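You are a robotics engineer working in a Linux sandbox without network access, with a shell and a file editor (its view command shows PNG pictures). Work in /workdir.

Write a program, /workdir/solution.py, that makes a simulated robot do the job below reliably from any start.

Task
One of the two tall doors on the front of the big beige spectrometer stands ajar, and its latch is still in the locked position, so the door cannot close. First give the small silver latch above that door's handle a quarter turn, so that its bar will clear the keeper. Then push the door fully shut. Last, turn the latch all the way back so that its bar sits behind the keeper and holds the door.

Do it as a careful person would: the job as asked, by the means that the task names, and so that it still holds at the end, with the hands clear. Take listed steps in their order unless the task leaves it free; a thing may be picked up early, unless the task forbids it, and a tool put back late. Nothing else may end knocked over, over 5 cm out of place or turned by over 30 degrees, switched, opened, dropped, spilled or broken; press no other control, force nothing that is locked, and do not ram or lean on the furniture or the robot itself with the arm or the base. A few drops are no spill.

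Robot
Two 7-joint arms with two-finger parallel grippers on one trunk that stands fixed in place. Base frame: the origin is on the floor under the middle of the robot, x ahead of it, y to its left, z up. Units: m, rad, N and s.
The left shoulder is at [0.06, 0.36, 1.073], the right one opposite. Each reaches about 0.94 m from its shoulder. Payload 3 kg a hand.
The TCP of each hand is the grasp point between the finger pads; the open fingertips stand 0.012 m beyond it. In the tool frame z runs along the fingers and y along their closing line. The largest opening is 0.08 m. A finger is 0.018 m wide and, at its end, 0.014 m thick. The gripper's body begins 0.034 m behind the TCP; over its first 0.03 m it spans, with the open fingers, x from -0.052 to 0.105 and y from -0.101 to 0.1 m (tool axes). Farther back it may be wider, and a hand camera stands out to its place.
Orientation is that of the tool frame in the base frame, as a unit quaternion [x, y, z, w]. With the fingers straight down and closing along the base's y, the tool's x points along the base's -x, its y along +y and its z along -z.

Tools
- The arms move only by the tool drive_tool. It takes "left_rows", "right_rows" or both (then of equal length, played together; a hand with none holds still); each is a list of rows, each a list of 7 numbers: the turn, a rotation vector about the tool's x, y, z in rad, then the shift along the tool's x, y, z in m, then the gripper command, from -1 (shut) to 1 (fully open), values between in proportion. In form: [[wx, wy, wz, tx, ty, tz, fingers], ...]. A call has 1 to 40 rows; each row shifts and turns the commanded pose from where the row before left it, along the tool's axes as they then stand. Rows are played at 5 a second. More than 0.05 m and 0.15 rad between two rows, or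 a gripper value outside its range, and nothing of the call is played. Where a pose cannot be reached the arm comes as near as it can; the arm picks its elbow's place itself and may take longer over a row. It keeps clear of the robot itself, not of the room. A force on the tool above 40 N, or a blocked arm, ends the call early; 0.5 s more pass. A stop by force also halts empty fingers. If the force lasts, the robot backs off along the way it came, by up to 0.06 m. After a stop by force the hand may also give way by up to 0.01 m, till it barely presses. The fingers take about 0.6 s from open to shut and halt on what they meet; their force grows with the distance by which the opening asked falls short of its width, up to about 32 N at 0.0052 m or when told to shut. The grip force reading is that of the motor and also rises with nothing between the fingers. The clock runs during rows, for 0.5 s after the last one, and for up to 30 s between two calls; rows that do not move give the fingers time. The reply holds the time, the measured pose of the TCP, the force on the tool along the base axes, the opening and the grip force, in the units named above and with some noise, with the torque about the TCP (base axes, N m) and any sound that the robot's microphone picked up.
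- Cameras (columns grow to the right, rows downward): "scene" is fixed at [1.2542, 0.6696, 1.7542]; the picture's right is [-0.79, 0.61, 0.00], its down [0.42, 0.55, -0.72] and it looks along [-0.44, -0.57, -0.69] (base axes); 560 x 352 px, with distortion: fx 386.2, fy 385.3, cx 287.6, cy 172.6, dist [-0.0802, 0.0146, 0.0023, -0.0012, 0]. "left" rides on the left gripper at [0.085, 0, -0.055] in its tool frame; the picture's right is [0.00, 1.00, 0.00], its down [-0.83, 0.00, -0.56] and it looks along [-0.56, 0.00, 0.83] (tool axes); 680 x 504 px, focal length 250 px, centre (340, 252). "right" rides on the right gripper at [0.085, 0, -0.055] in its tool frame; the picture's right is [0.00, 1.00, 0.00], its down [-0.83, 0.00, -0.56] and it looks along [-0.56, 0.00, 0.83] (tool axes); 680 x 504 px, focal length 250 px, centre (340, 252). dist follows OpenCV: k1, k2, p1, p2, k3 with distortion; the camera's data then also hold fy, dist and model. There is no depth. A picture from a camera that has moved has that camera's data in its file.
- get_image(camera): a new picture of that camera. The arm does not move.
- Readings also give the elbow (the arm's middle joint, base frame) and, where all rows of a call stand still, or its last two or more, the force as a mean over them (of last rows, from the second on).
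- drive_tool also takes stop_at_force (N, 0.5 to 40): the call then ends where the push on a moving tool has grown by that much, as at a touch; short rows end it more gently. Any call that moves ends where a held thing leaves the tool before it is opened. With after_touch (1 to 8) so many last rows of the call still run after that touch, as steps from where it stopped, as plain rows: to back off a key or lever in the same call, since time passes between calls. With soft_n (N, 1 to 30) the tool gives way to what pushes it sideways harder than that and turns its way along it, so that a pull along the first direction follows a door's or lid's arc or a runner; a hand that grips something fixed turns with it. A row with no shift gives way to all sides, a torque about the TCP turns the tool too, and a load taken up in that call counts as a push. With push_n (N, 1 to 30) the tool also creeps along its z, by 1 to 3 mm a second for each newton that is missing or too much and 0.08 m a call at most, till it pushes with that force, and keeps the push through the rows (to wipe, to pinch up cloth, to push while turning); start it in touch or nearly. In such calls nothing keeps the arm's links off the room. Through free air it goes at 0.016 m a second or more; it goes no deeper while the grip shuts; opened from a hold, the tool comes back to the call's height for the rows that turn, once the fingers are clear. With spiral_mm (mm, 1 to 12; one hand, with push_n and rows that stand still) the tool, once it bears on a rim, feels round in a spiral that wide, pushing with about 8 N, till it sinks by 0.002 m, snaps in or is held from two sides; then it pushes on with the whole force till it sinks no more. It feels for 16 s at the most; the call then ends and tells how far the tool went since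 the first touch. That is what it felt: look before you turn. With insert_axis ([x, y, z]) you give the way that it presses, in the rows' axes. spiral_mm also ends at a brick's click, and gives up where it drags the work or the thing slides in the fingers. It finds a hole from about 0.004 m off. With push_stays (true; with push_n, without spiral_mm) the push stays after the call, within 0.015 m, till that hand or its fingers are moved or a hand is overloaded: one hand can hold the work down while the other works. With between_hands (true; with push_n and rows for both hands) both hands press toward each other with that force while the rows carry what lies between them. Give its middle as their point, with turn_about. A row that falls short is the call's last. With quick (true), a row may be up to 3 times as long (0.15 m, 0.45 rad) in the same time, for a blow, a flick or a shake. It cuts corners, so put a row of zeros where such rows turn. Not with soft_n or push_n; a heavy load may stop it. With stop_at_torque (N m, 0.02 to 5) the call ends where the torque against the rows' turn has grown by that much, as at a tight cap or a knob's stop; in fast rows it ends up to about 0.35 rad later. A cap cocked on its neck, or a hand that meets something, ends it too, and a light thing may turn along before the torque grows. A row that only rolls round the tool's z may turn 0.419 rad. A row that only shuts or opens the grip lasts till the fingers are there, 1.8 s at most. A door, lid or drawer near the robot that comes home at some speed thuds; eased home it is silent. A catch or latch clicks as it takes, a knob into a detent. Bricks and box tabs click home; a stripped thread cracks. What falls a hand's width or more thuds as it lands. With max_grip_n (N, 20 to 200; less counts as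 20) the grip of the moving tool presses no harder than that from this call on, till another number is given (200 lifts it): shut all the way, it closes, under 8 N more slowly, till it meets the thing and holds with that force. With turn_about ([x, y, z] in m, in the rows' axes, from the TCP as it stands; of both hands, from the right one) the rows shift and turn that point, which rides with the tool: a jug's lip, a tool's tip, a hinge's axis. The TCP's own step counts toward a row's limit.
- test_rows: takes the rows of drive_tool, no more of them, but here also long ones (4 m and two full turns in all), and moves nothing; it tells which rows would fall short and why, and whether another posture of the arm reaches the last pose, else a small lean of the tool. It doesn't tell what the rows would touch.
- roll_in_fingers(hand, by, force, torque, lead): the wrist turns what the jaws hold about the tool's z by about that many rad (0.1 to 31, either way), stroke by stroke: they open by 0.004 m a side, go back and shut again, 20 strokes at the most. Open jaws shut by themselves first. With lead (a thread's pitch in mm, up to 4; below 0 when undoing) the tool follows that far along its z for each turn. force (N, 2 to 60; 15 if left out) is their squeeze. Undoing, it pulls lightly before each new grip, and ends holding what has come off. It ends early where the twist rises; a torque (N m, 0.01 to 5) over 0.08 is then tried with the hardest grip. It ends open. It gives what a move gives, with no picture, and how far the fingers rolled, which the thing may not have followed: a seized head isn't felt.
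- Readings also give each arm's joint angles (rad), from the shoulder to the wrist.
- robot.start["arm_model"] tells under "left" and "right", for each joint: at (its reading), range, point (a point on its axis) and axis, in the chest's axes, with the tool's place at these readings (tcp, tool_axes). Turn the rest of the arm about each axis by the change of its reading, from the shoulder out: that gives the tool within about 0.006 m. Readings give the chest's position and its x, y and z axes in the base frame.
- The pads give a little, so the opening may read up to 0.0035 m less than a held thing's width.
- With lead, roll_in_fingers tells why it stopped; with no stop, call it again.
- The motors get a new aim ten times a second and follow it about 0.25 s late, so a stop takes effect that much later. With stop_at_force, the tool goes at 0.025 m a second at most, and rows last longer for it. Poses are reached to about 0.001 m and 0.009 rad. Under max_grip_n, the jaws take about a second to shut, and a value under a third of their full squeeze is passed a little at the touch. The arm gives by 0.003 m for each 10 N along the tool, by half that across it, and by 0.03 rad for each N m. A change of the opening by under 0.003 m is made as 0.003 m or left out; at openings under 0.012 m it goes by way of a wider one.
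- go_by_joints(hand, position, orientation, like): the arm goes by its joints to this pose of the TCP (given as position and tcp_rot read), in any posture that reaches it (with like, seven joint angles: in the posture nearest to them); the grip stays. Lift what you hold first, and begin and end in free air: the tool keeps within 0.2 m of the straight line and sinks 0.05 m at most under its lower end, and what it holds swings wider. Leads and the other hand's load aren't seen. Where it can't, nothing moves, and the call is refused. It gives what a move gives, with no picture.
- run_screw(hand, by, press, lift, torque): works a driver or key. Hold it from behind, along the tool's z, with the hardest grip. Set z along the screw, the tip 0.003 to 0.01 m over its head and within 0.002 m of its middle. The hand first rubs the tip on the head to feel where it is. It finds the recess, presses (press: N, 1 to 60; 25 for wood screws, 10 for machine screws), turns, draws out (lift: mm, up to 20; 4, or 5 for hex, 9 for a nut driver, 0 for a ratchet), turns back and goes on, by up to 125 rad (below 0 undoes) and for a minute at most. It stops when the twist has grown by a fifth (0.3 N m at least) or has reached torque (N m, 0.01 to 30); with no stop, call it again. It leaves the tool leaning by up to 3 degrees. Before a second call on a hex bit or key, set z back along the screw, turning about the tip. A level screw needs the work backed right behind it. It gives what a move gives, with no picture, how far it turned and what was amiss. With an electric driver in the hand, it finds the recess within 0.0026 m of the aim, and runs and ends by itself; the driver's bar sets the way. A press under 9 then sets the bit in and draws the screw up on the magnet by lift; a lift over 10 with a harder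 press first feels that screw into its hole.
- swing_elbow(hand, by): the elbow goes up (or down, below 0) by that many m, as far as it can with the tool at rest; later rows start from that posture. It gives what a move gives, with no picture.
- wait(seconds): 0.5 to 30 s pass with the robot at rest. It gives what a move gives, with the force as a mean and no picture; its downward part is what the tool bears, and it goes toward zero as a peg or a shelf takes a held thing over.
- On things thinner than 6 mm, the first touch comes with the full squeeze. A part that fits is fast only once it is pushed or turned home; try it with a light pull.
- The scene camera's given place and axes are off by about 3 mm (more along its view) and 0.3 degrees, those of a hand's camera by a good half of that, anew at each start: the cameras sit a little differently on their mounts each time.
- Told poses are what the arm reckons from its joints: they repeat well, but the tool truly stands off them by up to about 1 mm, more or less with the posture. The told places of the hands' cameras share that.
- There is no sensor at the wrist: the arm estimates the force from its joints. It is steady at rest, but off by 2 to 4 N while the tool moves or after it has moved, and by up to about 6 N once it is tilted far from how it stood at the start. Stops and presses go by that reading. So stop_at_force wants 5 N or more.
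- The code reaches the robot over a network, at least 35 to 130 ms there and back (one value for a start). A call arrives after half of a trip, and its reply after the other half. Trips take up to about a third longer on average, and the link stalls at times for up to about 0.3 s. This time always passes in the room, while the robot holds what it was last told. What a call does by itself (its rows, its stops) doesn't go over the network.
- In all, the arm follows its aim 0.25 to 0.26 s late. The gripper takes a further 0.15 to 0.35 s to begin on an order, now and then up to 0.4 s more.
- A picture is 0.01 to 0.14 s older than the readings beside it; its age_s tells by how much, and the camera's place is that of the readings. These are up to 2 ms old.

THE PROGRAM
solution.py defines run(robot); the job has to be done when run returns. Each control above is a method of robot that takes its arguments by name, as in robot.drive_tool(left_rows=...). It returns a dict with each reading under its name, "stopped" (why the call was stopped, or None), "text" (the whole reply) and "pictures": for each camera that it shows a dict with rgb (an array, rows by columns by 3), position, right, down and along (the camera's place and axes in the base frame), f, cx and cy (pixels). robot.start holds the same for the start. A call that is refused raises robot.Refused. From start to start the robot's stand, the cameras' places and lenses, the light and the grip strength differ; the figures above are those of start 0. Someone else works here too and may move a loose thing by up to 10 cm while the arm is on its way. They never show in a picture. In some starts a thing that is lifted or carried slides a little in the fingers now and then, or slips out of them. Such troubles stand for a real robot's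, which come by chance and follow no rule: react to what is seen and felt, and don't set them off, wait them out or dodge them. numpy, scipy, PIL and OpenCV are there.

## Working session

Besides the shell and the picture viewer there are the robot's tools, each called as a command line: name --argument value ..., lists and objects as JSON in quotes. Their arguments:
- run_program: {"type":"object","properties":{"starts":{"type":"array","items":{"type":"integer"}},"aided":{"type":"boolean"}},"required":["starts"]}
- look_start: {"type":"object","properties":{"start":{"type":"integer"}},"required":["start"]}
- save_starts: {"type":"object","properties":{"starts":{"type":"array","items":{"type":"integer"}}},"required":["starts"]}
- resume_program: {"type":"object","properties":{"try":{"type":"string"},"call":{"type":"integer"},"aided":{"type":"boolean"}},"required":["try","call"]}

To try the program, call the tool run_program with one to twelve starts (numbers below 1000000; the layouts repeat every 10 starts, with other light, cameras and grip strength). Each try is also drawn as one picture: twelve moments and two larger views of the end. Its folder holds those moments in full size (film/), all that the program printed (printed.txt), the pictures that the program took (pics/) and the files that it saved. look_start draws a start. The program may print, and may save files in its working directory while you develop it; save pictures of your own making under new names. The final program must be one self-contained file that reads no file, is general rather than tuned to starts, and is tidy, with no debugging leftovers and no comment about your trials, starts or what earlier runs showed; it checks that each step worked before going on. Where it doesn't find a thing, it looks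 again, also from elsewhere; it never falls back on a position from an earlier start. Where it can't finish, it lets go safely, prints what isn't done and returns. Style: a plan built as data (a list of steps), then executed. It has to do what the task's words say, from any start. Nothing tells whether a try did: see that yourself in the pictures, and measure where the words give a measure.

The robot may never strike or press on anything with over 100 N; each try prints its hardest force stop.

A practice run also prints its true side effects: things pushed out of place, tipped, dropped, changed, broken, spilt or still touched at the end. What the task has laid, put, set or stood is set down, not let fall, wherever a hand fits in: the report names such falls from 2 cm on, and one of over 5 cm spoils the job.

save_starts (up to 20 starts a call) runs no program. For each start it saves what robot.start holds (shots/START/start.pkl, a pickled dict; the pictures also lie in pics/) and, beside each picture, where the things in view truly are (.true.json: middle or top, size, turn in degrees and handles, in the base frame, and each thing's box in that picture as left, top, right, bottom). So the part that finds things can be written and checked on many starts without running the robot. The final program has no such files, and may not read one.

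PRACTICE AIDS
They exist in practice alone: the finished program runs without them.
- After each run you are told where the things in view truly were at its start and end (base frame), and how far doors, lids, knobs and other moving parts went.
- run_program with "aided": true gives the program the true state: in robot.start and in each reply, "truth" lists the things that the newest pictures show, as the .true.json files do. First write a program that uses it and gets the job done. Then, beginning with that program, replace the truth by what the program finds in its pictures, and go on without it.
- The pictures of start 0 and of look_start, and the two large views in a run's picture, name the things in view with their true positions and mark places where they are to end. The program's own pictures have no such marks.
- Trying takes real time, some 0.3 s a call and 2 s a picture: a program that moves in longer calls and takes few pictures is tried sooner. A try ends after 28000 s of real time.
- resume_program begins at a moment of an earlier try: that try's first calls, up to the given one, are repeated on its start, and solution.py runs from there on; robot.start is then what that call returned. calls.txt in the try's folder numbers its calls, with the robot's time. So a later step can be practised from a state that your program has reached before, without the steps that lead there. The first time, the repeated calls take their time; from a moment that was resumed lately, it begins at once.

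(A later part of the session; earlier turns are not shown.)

run_program --starts '[417360,96851,853172,320493,671234,148725,592816,905347,236958,784069,463585,607195]'

```text
start 417360: the program ran to its end; ended at 136 s after 111 calls; force stops 0; side effects: none; picture: runs/019_start417360/film.png
truly, at the start (base frame, m): spectrometer service door latch middle [0.823, 0.013, 0.971], turned to 0.0 degrees (shut 0.0, open 90.0); spectrometer service door middle [0.994, 0.074, 0.538], turned to 25.0 degrees (shut 0.0, open 80.0); spectrometer mains door latch middle [0.805, -0.296, 0.971], turned to 0.0 degrees (shut 0.0, open 90.0); red tool case left clip middle [0.979, -0.29, 1.34], turned to -0.0 degrees (shut 0.0, open 80.0)
truly, at the end (base frame, m): spectrometer service door latch middle [0.94, -0.162, 0.971], turned to -0.0 degrees (shut 0.0, open 90.0); spectrometer service door middle [1.069, -0.034, 0.538], turned to -0.0 degrees (shut 0.0, open 80.0); spectrometer mains door latch middle [0.805, -0.296, 0.971], turned to 0.0 degrees (shut 0.0, open 90.0)
truly, parts that move: spectrometer service door latch turns from 0 (shut) to 90 (open) degrees: 0 at the start, 0 to 89.9 on the way, -0 at the end; spectrometer service door turns from 0 (shut) to 80 (open) degrees: 25 at the start, 0 to 25 on the way, -0 at the end; spectrometer mains door latch turns from 0 (shut) to 90 (open) degrees: 0 at the start, 0 to 0 on the way, 0 at the end; red tool case left clip turns from 0 (shut) to 80 (open) degrees: -0 at the start, -0 to -0 on the way, -0 at the end; spare fittings case right clip turns from 0 (shut) to 80 (open) degrees: -0 at the start, -0 to -0 on the way, -0 at the end; spare fittings case left clip turns from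 0 (shut) to 80 (open) degrees: -0 at the start, -0 to -0 on the way, -0 at the end; spare fittings case lid turns from 0 (shut) to 115 (open) degrees: -0 at the start, -0 to -0 on the way, -0 at the end
Done: find the door that stands ajar
Done: give the latch a quarter turn
Done: push the door shut
Done: turn the latch all the way back
Done: take the hand away

start 96851: the program ran to its end; ended at 106 s after 63 calls; force stops 0; side effects: none; picture: runs/019_start96851/film.png
truly, at the start (base frame, m): spectrometer service door latch middle [0.752, 0.084, 0.971], turned to 0.0 degrees (shut 0.0, open 90.0); spectrometer service door middle [0.923, 0.145, 0.538], turned to 25.0 degrees (shut 0.0, open 80.0); spectrometer mains door latch middle [0.735, -0.225, 0.971], turned to 0.0 degrees (shut 0.0, open 90.0)
truly, at the end (base frame, m): spectrometer service door latch middle [0.869, -0.091, 0.971], turned to 0.0 degrees (shut 0.0, open 90.0); spectrometer service door middle [0.998, 0.037, 0.538], turned to 0.0 degrees (shut 0.0, open 80.0); spectrometer mains door latch middle [0.735, -0.225, 0.971], turned to 0.0 degrees (shut 0.0, open 90.0)
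truly, parts that move: spectrometer service door latch turns from 0 (shut) to 90 (open) degrees: 0 at the start, 0 to 90 on the way, 0 at the end; spectrometer service door turns from 0 (shut) to 80 (open) degrees: 25 at the start, 0 to 25.1 on the way, 0 at the end; spectrometer mains door latch turns from 0 (shut) to 90 (open) degrees: 0 at the start, 0 to 0 on the way, 0 at the end; spare fittings case right clip turns from 0 (shut) to 80 (open) degrees: -0 at the start, -0 to -0 on the way, -0 at the end; spare fittings case left clip turns from 0 (shut) to 80 (open) degrees: -0 at the start, -0 to -0 on the way, -0 at the end; red tool case left clip turns from 0 (shut) to 80 (open) degrees: -0 at the start, -0 to -0 on the way, -0 at the end; spare fittings case lid turns from 0 (shut) to 115 (open) degrees: -0 at the start, -0 to -0 on the way, -0 at the end
Done: find the door that stands ajar
Done: give the latch a quarter turn
Done: push the door shut
Done: turn the latch all the way back
Done: take the hand away

start 853172: the program ran to its end; ended at 127 s after 100 calls; force stops 0; side effects: none; picture: runs/019_start853172/film.png
truly, at the start (base frame, m): spectrometer service door latch middle [0.788, 0.049, 0.971], turned to 0.0 degrees (shut 0.0, open 90.0); spectrometer service door middle [0.958, 0.11, 0.538], turned to 25.0 degrees (shut 0.0, open 80.0); spectrometer mains door latch middle [0.77, -0.261, 0.971], turned to 0.0 degrees (shut 0.0, open 90.0)
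truly, at the end (base frame, m): spectrometer service door latch middle [0.904, -0.126, 0.971], turned to 0.0 degrees (shut 0.0, open 90.0); spectrometer service door middle [1.033, 0.001, 0.538], turned to 0.0 degrees (shut 0.0, open 80.0); spectrometer mains door latch middle [0.77, -0.261, 0.971], turned to 0.0 degrees (shut 0.0, open 90.0)
truly, parts that move: spectrometer service door latch turns from 0 (shut) to 90 (open) degrees: 0 at the start, 0 to 90 on the way, 0 at the end; spectrometer service door turns from 0 (shut) to 80 (open) degrees: 25 at the start, 0 to 25 on the way, 0 at the end; spectrometer mains door latch turns from 0 (shut) to 90 (open) degrees: 0 at the start, 0 to 0 on the way, 0 at the end; spare fittings case right clip turns from 0 (shut) to 80 (open) degrees: -0 at the start, -0 to -0 on the way, -0 at the end; spare fittings case left clip turns from 0 (shut) to 80 (open) degrees: -0 at the start, -0 to -0 on the way, -0 at the end; spare fittings case lid turns from 0 (shut) to 115 (open) degrees: -0 at the start, -0 to -0 on the way, -0 at the end
Done: find the door that stands ajar
Done: give the latch a quarter turn
Done: push the door shut
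Done: turn the latch all the way back
Done: take the hand away

start 320493: the program ran to its end; ended at 126 s after 111 calls; force stops 0; side effects: none; picture: runs/019_start320493/film.png
truly, at the start (base frame, m): spectrometer service door latch middle [0.823, 0.013, 0.971], turned to 0.0 degrees (shut 0.0, open 90.0); spectrometer service door middle [0.994, 0.074, 0.538], turned to 25.0 degrees (shut 0.0, open 80.0); spectrometer mains door latch middle [0.805, -0.296, 0.971], turned to 0.0 degrees (shut 0.0, open 90.0); red tool case right clip middle [0.829, -0.42, 1.34], turned to -0.0 degrees (shut 0.0, open 80.0); red tool case left clip middle [0.979, -0.29, 1.34], turned to -0.0 degrees (shut 0.0, open 80.0)
truly, at the end (base frame, m): spectrometer service door latch middle [0.94, -0.162, 0.971], turned to -0.0 degrees (shut 0.0, open 90.0); spectrometer service door middle [1.068, -0.034, 0.538], turned to 0.0 degrees (shut 0.0, open 80.0); spectrometer mains door latch middle [0.805, -0.296, 0.971], turned to 0.0 degrees (shut 0.0, open 90.0)
truly, parts that move: spectrometer service door latch turns from 0 (shut) to 90 (open) degrees: 0 at the start, 0 to 90 on the way, -0 at the end; spectrometer service door turns from 0 (shut) to 80 (open) degrees: 25 at the start, 0 to 25.1 on the way, 0 at the end; spectrometer mains door latch turns from 0 (shut) to 90 (open) degrees: 0 at the start, 0 to 0 on the way, 0 at the end; red tool case right clip turns from 0 (shut) to 80 (open) degrees: -0 at the start, -0 to -0 on the way, -0 at the end; red tool case left clip turns from 0 (shut) to 80 (open) degrees: -0 at the start, -0 to -0 on the way, -0 at the end; spare fittings case right clip turns from 0 (shut) to 80 (open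) degrees: -0 at the start, -0 to -0 on the way, -0 at the end; spare fittings case left clip turns from 0 (shut) to 80 (open) degrees: -0 at the start, -0 to -0 on the way, -0 at the end; spare fittings case lid turns from 0 (shut) to 115 (open) degrees: -0 at the start, -0 to -0 on the way, -0 at the end
Done: find the door that stands ajar
Done: give the latch a quarter turn
Done: push the door shut
Done: turn the latch all the way back
Done: take the hand away

start 671234: the program ran to its end; ended at 105 s after 62 calls; force stops 0; side effects: none; picture: runs/019_start671234/film.png
truly, at the start (base frame, m): spectrometer service door latch middle [0.752, 0.084, 0.971], turned to 0.0 degrees (shut 0.0, open 90.0); spectrometer service door middle [0.923, 0.145, 0.538], turned to 25.0 degrees (shut 0.0, open 80.0); spectrometer mains door latch middle [0.735, -0.226, 0.971], turned to 0.0 degrees (shut 0.0, open 90.0)
truly, at the end (base frame, m): spectrometer service door latch middle [0.869, -0.091, 0.971], turned to 0.0 degrees (shut 0.0, open 90.0); spectrometer service door middle [0.998, 0.036, 0.538], turned to 0.0 degrees (shut 0.0, open 80.0); spectrometer mains door latch middle [0.735, -0.226, 0.971], turned to 0.0 degrees (shut 0.0, open 90.0)
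truly, parts that move: spectrometer service door latch turns from 0 (shut) to 90 (open) degrees: 0 at the start, 0 to 90 on the way, 0 at the end; spectrometer service door turns from 0 (shut) to 80 (open) degrees: 25 at the start, 0 to 25 on the way, 0 at the end; spectrometer mains door latch turns from 0 (shut) to 90 (open) degrees: 0 at the start, 0 to 0 on the way, 0 at the end; spare fittings case right clip turns from 0 (shut) to 80 (open) degrees: -0 at the start, -0 to -0 on the way, -0 at the end; spare fittings case left clip turns from 0 (shut) to 80 (open) degrees: -0 at the start, -0 to -0 on the way, -0 at the end; red tool case left clip turns from 0 (shut) to 80 (open) degrees: -0 at the start, -0 to -0 on the way, -0 at the end; spare fittings case lid turns from 0 (shut) to 115 (open) degrees: -0 at the start, -0 to -0 on the way, -0 at the end
Done: find the door that stands ajar
Done: give the latch a quarter turn
Done: push the door shut
Done: turn the latch all the way back
Done: take the hand away

start 148725: the program ran to its end; ended at 94 s after 52 calls; force stops 0; side effects: none; picture: runs/019_start148725/film.png
truly, at the start (base frame, m): spectrometer service door latch middle [0.473, 0.541, 0.971], turned to 0.0 degrees (shut 0.0, open 90.0); spectrometer service door middle [0.55, 0.705, 0.538], turned to 25.0 degrees (shut 0.0, open 80.0); spectrometer mains door latch middle [0.679, 0.31, 0.971], turned to 0.0 degrees (shut 0.0, open 90.0); spare fittings case right clip middle [0.785, 0.55, 1.321], turned to -0.0 degrees (shut 0.0, open 80.0)
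truly, at the end (base frame, m): spectrometer service door latch middle [0.679, 0.5, 0.971], turned to 0.0 degrees (shut 0.0, open 90.0); spectrometer service door middle [0.68, 0.681, 0.538], turned to 0.0 degrees (shut 0.0, open 80.0); spectrometer mains door latch middle [0.679, 0.31, 0.971], turned to 0.0 degrees (shut 0.0, open 90.0)
truly, parts that move: spectrometer service door latch turns from 0 (shut) to 90 (open) degrees: 0 at the start, 0 to 90 on the way, 0 at the end; spectrometer service door turns from 0 (shut) to 80 (open) degrees: 25 at the start, 0 to 25.1 on the way, 0 at the end; spectrometer mains door latch turns from 0 (shut) to 90 (open) degrees: 0 at the start, 0 to 0 on the way, 0 at the end; spare fittings case right clip turns from 0 (shut) to 80 (open) degrees: -0 at the start, -0 to -0 on the way, -0 at the end; spare fittings case left clip turns from 0 (shut) to 80 (open) degrees: -0 at the start, -0 to -0 on the way, -0 at the end; spare fittings case lid turns from 0 (shut) to 115 (open) degrees: -0 at the start, -0 to -0 on the way, -0 at the end
Done: find the door that stands ajar
Done: give the latch a quarter turn
Done: push the door shut
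Done: turn the latch all the way back
Done: take the hand away

start 592816: the program ran to its end; ended at 136 s after 111 calls; force stops 0; side effects: none; picture: runs/019_start592816/film.png
truly, at the start (base frame, m): spectrometer service door latch middle [0.823, 0.013, 0.971], turned to 0.0 degrees (shut 0.0, open 90.0); spectrometer service door middle [0.994, 0.075, 0.538], turned to 25.0 degrees (shut 0.0, open 80.0); spectrometer mains door latch middle [0.805, -0.296, 0.971], turned to 0.0 degrees (shut 0.0, open 90.0); red tool case right clip middle [0.829, -0.42, 1.34], turned to -0.0 degrees (shut 0.0, open 80.0)
truly, at the end (base frame, m): spectrometer service door latch middle [0.94, -0.162, 0.971], turned to 0.0 degrees (shut 0.0, open 90.0); spectrometer service door middle [1.069, -0.034, 0.538], turned to 0.0 degrees (shut 0.0, open 80.0); spectrometer mains door latch middle [0.805, -0.296, 0.971], turned to 0.0 degrees (shut 0.0, open 90.0)
truly, parts that move: spectrometer service door latch turns from 0 (shut) to 90 (open) degrees: 0 at the start, 0 to 90 on the way, 0 at the end; spectrometer service door turns from 0 (shut) to 80 (open) degrees: 25 at the start, 0 to 25 on the way, 0 at the end; spectrometer mains door latch turns from 0 (shut) to 90 (open) degrees: 0 at the start, 0 to 0 on the way, 0 at the end; red tool case right clip turns from 0 (shut) to 80 (open) degrees: -0 at the start, -0 to -0 on the way, -0 at the end; spare fittings case right clip turns from 0 (shut) to 80 (open) degrees: -0 at the start, -0 to -0 on the way, -0 at the end; spare fittings case left clip turns from 0 (shut) to 80 (open) degrees: -0 at the start, -0 to -0 on the way, -0 at the end; red tool case left clip turns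 from 0 (shut) to 80 (open) degrees: -0 at the start, -0 to -0 on the way, -0 at the end; spare fittings case lid turns from 0 (shut) to 115 (open) degrees: -0 at the start, -0 to -0 on the way, -0 at the end
Done: find the door that stands ajar
Done: give the latch a quarter turn
Done: push the door shut
Done: turn the latch all the way back
Done: take the hand away

start 905347: the program ran to its end; ended at 103 s after 62 calls; force stops 0; side effects: none; picture: runs/019_start905347/film.png
truly, at the start (base frame, m): spectrometer service door latch middle [0.752, 0.084, 0.971], turned to 0.0 degrees (shut 0.0, open 90.0); spectrometer service door middle [0.923, 0.145, 0.538], turned to 25.0 degrees (shut 0.0, open 80.0); spectrometer mains door latch middle [0.735, -0.225, 0.971], turned to 0.0 degrees (shut 0.0, open 90.0)
truly, at the end (base frame, m): spectrometer service door latch middle [0.869, -0.091, 0.971], turned to -0.0 degrees (shut 0.0, open 90.0); spectrometer service door middle [0.998, 0.037, 0.538], turned to 0.0 degrees (shut 0.0, open 80.0); spectrometer mains door latch middle [0.735, -0.225, 0.971], turned to 0.0 degrees (shut 0.0, open 90.0)
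truly, parts that move: spectrometer service door latch turns from 0 (shut) to 90 (open) degrees: 0 at the start, 0 to 90 on the way, -0 at the end; spectrometer service door turns from 0 (shut) to 80 (open) degrees: 25 at the start, 0 to 25.1 on the way, 0 at the end; spectrometer mains door latch turns from 0 (shut) to 90 (open) degrees: 0 at the start, 0 to 0 on the way, 0 at the end; spare fittings case right clip turns from 0 (shut) to 80 (open) degrees: -0 at the start, -0 to -0 on the way, -0 at the end; spare fittings case left clip turns from 0 (shut) to 80 (open) degrees: -0 at the start, -0 to -0 on the way, -0 at the end; red tool case left clip turns from 0 (shut) to 80 (open) degrees: -0 at the start, -0 to -0 on the way, -0 at the end; spare fittings case lid turns from 0 (shut) to 115 (open) degrees: -0 at the start, -0 to -0 on the way, -0 at the end
Done: find the door that stands ajar
Done: give the latch a quarter turn
Done: push the door shut
Done: turn the latch all the way back
Done: take the hand away

start 236958: the program ran to its end; ended at 104 s after 60 calls; force stops 0; side effects: none; picture: runs/019_start236958/film.png
truly, at the start (base frame, m): spectrometer service door latch middle [0.717, 0.049, 0.971], turned to 0.0 degrees (shut 0.0, open 90.0); spectrometer service door middle [0.888, 0.11, 0.538], turned to 25.0 degrees (shut 0.0, open 80.0); spectrometer mains door latch middle [0.699, -0.261, 0.971], turned to 0.0 degrees (shut 0.0, open 90.0); red tool case right clip middle [0.723, -0.385, 1.34], turned to -0.0 degrees (shut 0.0, open 80.0)
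truly, at the end (base frame, m): spectrometer service door latch middle [0.834, -0.126, 0.971], turned to -0.0 degrees (shut 0.0, open 90.0); spectrometer service door middle [0.962, 0.001, 0.538], turned to 0.0 degrees (shut 0.0, open 80.0); spectrometer mains door latch middle [0.699, -0.261, 0.971], turned to 0.0 degrees (shut 0.0, open 90.0); red tool case right clip middle [0.723, -0.385, 1.34], turned to -0.0 degrees (shut 0.0, open 80.0)
truly, parts that move: spectrometer service door latch turns from 0 (shut) to 90 (open) degrees: 0 at the start, 0 to 90 on the way, -0 at the end; spectrometer service door turns from 0 (shut) to 80 (open) degrees: 25 at the start, 0 to 25.1 on the way, 0 at the end; spectrometer mains door latch turns from 0 (shut) to 90 (open) degrees: 0 at the start, 0 to 0 on the way, 0 at the end; red tool case right clip turns from 0 (shut) to 80 (open) degrees: -0 at the start, -0 to -0 on the way, -0 at the end; spare fittings case right clip turns from 0 (shut) to 80 (open) degrees: -0 at the start, -0 to -0 on the way, -0 at the end; spare fittings case left clip turns from 0 (shut) to 80 (open) degrees: -0 at the start, -0 to -0 on the way, -0 at the end; red tool case left clip turns from 0 (shut) to 80 (open) degrees: -0 at the start, -0 to -0 on the way, -0 at the end; spare fittings case lid turns from 0 (shut) to 115 (open) degrees: -0 at the start, -0 to -0 on the way, -0 at the end
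Done: find the door that stands ajar
Done: give the latch a quarter turn
Done: push the door shut
Done: turn the latch all the way back
Done: take the hand away

start 784069: the program ran to its end; ended at 138 s after 109 calls; force stops 0; side effects: none; picture: runs/019_start784069/film.png
truly, at the start (base frame, m): spectrometer service door latch middle [0.823, 0.013, 0.971], turned to 0.0 degrees (shut 0.0, open 90.0); spectrometer service door middle [0.994, 0.075, 0.538], turned to 25.0 degrees (shut 0.0, open 80.0); spectrometer mains door latch middle [0.805, -0.296, 0.971], turned to 0.0 degrees (shut 0.0, open 90.0); red tool case left clip middle [0.979, -0.29, 1.34], turned to -0.0 degrees (shut 0.0, open 80.0); red tool case middle [0.978, -0.44, 1.322], turned -139.0 degrees
truly, at the end (base frame, m): spectrometer service door latch middle [0.94, -0.162, 0.971], turned to -0.0 degrees (shut 0.0, open 90.0); spectrometer service door middle [1.068, -0.034, 0.538], turned to 0.0 degrees (shut 0.0, open 80.0); spectrometer mains door latch middle [0.805, -0.296, 0.971], turned to 0.0 degrees (shut 0.0, open 90.0)
truly, parts that move: spectrometer service door latch turns from 0 (shut) to 90 (open) degrees: 0 at the start, 0 to 90 on the way, -0 at the end; spectrometer service door turns from 0 (shut) to 80 (open) degrees: 25 at the start, 0 to 25.1 on the way, 0 at the end; spectrometer mains door latch turns from 0 (shut) to 90 (open) degrees: 0 at the start, 0 to 0 on the way, 0 at the end; red tool case left clip turns from 0 (shut) to 80 (open) degrees: -0 at the start, -0 to -0 on the way, -0 at the end; spare fittings case right clip turns from 0 (shut) to 80 (open) degrees: -0 at the start, -0 to -0 on the way, -0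 at the end; spare fittings case left clip turns from 0 (shut) to 80 (open) degrees: -0 at the start, -0 to -0 on the way, -0 at the end; spare fittings case lid turns from 0 (shut) to 115 (open) degrees: -0 at the start, -0 to -0 on the way, -0 at the end
Done: find the door that stands ajar
Done: give the latch a quarter turn
Done: push the door shut
Done: turn the latch all the way back
Done: take the hand away

start 463585: the program ran to its end; ended at 95 s after 53 calls; force stops 0; side effects: none; picture: runs/019_start463585/film.png
truly, at the start (base frame, m): spectrometer service door latch middle [0.473, 0.541, 0.971], turned to 0.0 degrees (shut 0.0, open 90.0); spectrometer service door middle [0.55, 0.705, 0.538], turned to 25.0 degrees (shut 0.0, open 80.0); red tool case right clip middle [0.783, 0.239, 1.34], turned to -0.0 degrees (shut 0.0, open 80.0); spectrometer mains door latch middle [0.679, 0.31, 0.971], turned to 0.0 degrees (shut 0.0, open 90.0)
truly, at the end (base frame, m): spectrometer service door latch middle [0.679, 0.5, 0.971], turned to 0.0 degrees (shut 0.0, open 90.0); spectrometer service door middle [0.68, 0.681, 0.538], turned to -0.0 degrees (shut 0.0, open 80.0); spectrometer mains door latch middle [0.679, 0.31, 0.971], turned to 0.0 degrees (shut 0.0, open 90.0); red tool case right clip middle [0.783, 0.239, 1.34], turned to -0.0 degrees (shut 0.0, open 80.0)
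truly, parts that move: spectrometer service door latch turns from 0 (shut) to 90 (open) degrees: 0 at the start, 0 to 90 on the way, 0 at the end; spectrometer service door turns from 0 (shut) to 80 (open) degrees: 25 at the start, 0 to 25 on the way, -0 at the end; red tool case right clip turns from 0 (shut) to 80 (open) degrees: -0 at the start, -0 to -0 on the way, -0 at the end; spectrometer mains door latch turns from 0 (shut) to 90 (open) degrees: 0 at the start, 0 to 0 on the way, 0 at the end; spare fittings case right clip turns from 0 (shut) to 80 (open) degrees: -0 at the start, -0 to -0 on the way, -0 at the end; spare fittings case left clip turns from 0 (shut) to 80 (open) degrees: -0 at the start, -0 to -0 on the way, -0 at the end; red tool case left clip turns from 0 (shut) to 80 (open) degrees: -0 at the start, -0 to -0 on the way, -0 at the end; spare fittings case lid turns from 0 (shut) to 115 (open) degrees: -0 at the start, -0 to -0 on the way, -0 at the end
Done: find the door that stands ajar
Done: give the latch a quarter turn
Done: push the door shut
Done: turn the latch all the way back
Done: take the hand away

start 607195: the program ran to its end; ended at 96 s after 52 calls; force stops 0; side effects: none; picture: runs/019_start607195/film.png
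truly, at the start (base frame, m): spectrometer service door latch middle [0.473, 0.541, 0.971], turned to 0.0 degrees (shut 0.0, open 90.0); spectrometer service door middle [0.55, 0.705, 0.538], turned to 25.0 degrees (shut 0.0, open 80.0); spectrometer mains door latch middle [0.679, 0.31, 0.971], turned to 0.0 degrees (shut 0.0, open 90.0)
truly, at the end (base frame, m): spectrometer service door latch middle [0.679, 0.5, 0.971], turned to 0.0 degrees (shut 0.0, open 90.0); spectrometer service door middle [0.68, 0.681, 0.538], turned to -0.0 degrees (shut 0.0, open 80.0); spectrometer mains door latch middle [0.679, 0.31, 0.971], turned to 0.0 degrees (shut 0.0, open 90.0)
truly, parts that move: spectrometer service door latch turns from 0 (shut) to 90 (open) degrees: 0 at the start, 0 to 90 on the way, 0 at the end; spectrometer service door turns from 0 (shut) to 80 (open) degrees: 25 at the start, 0 to 25 on the way, -0 at the end; spectrometer mains door latch turns from 0 (shut) to 90 (open) degrees: 0 at the start, 0 to 0 on the way, 0 at the end
Done: find the door that stands ajar
Done: give the latch a quarter turn
Done: push the door shut
Done: turn the latch all the way back
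Done: take the hand away
```

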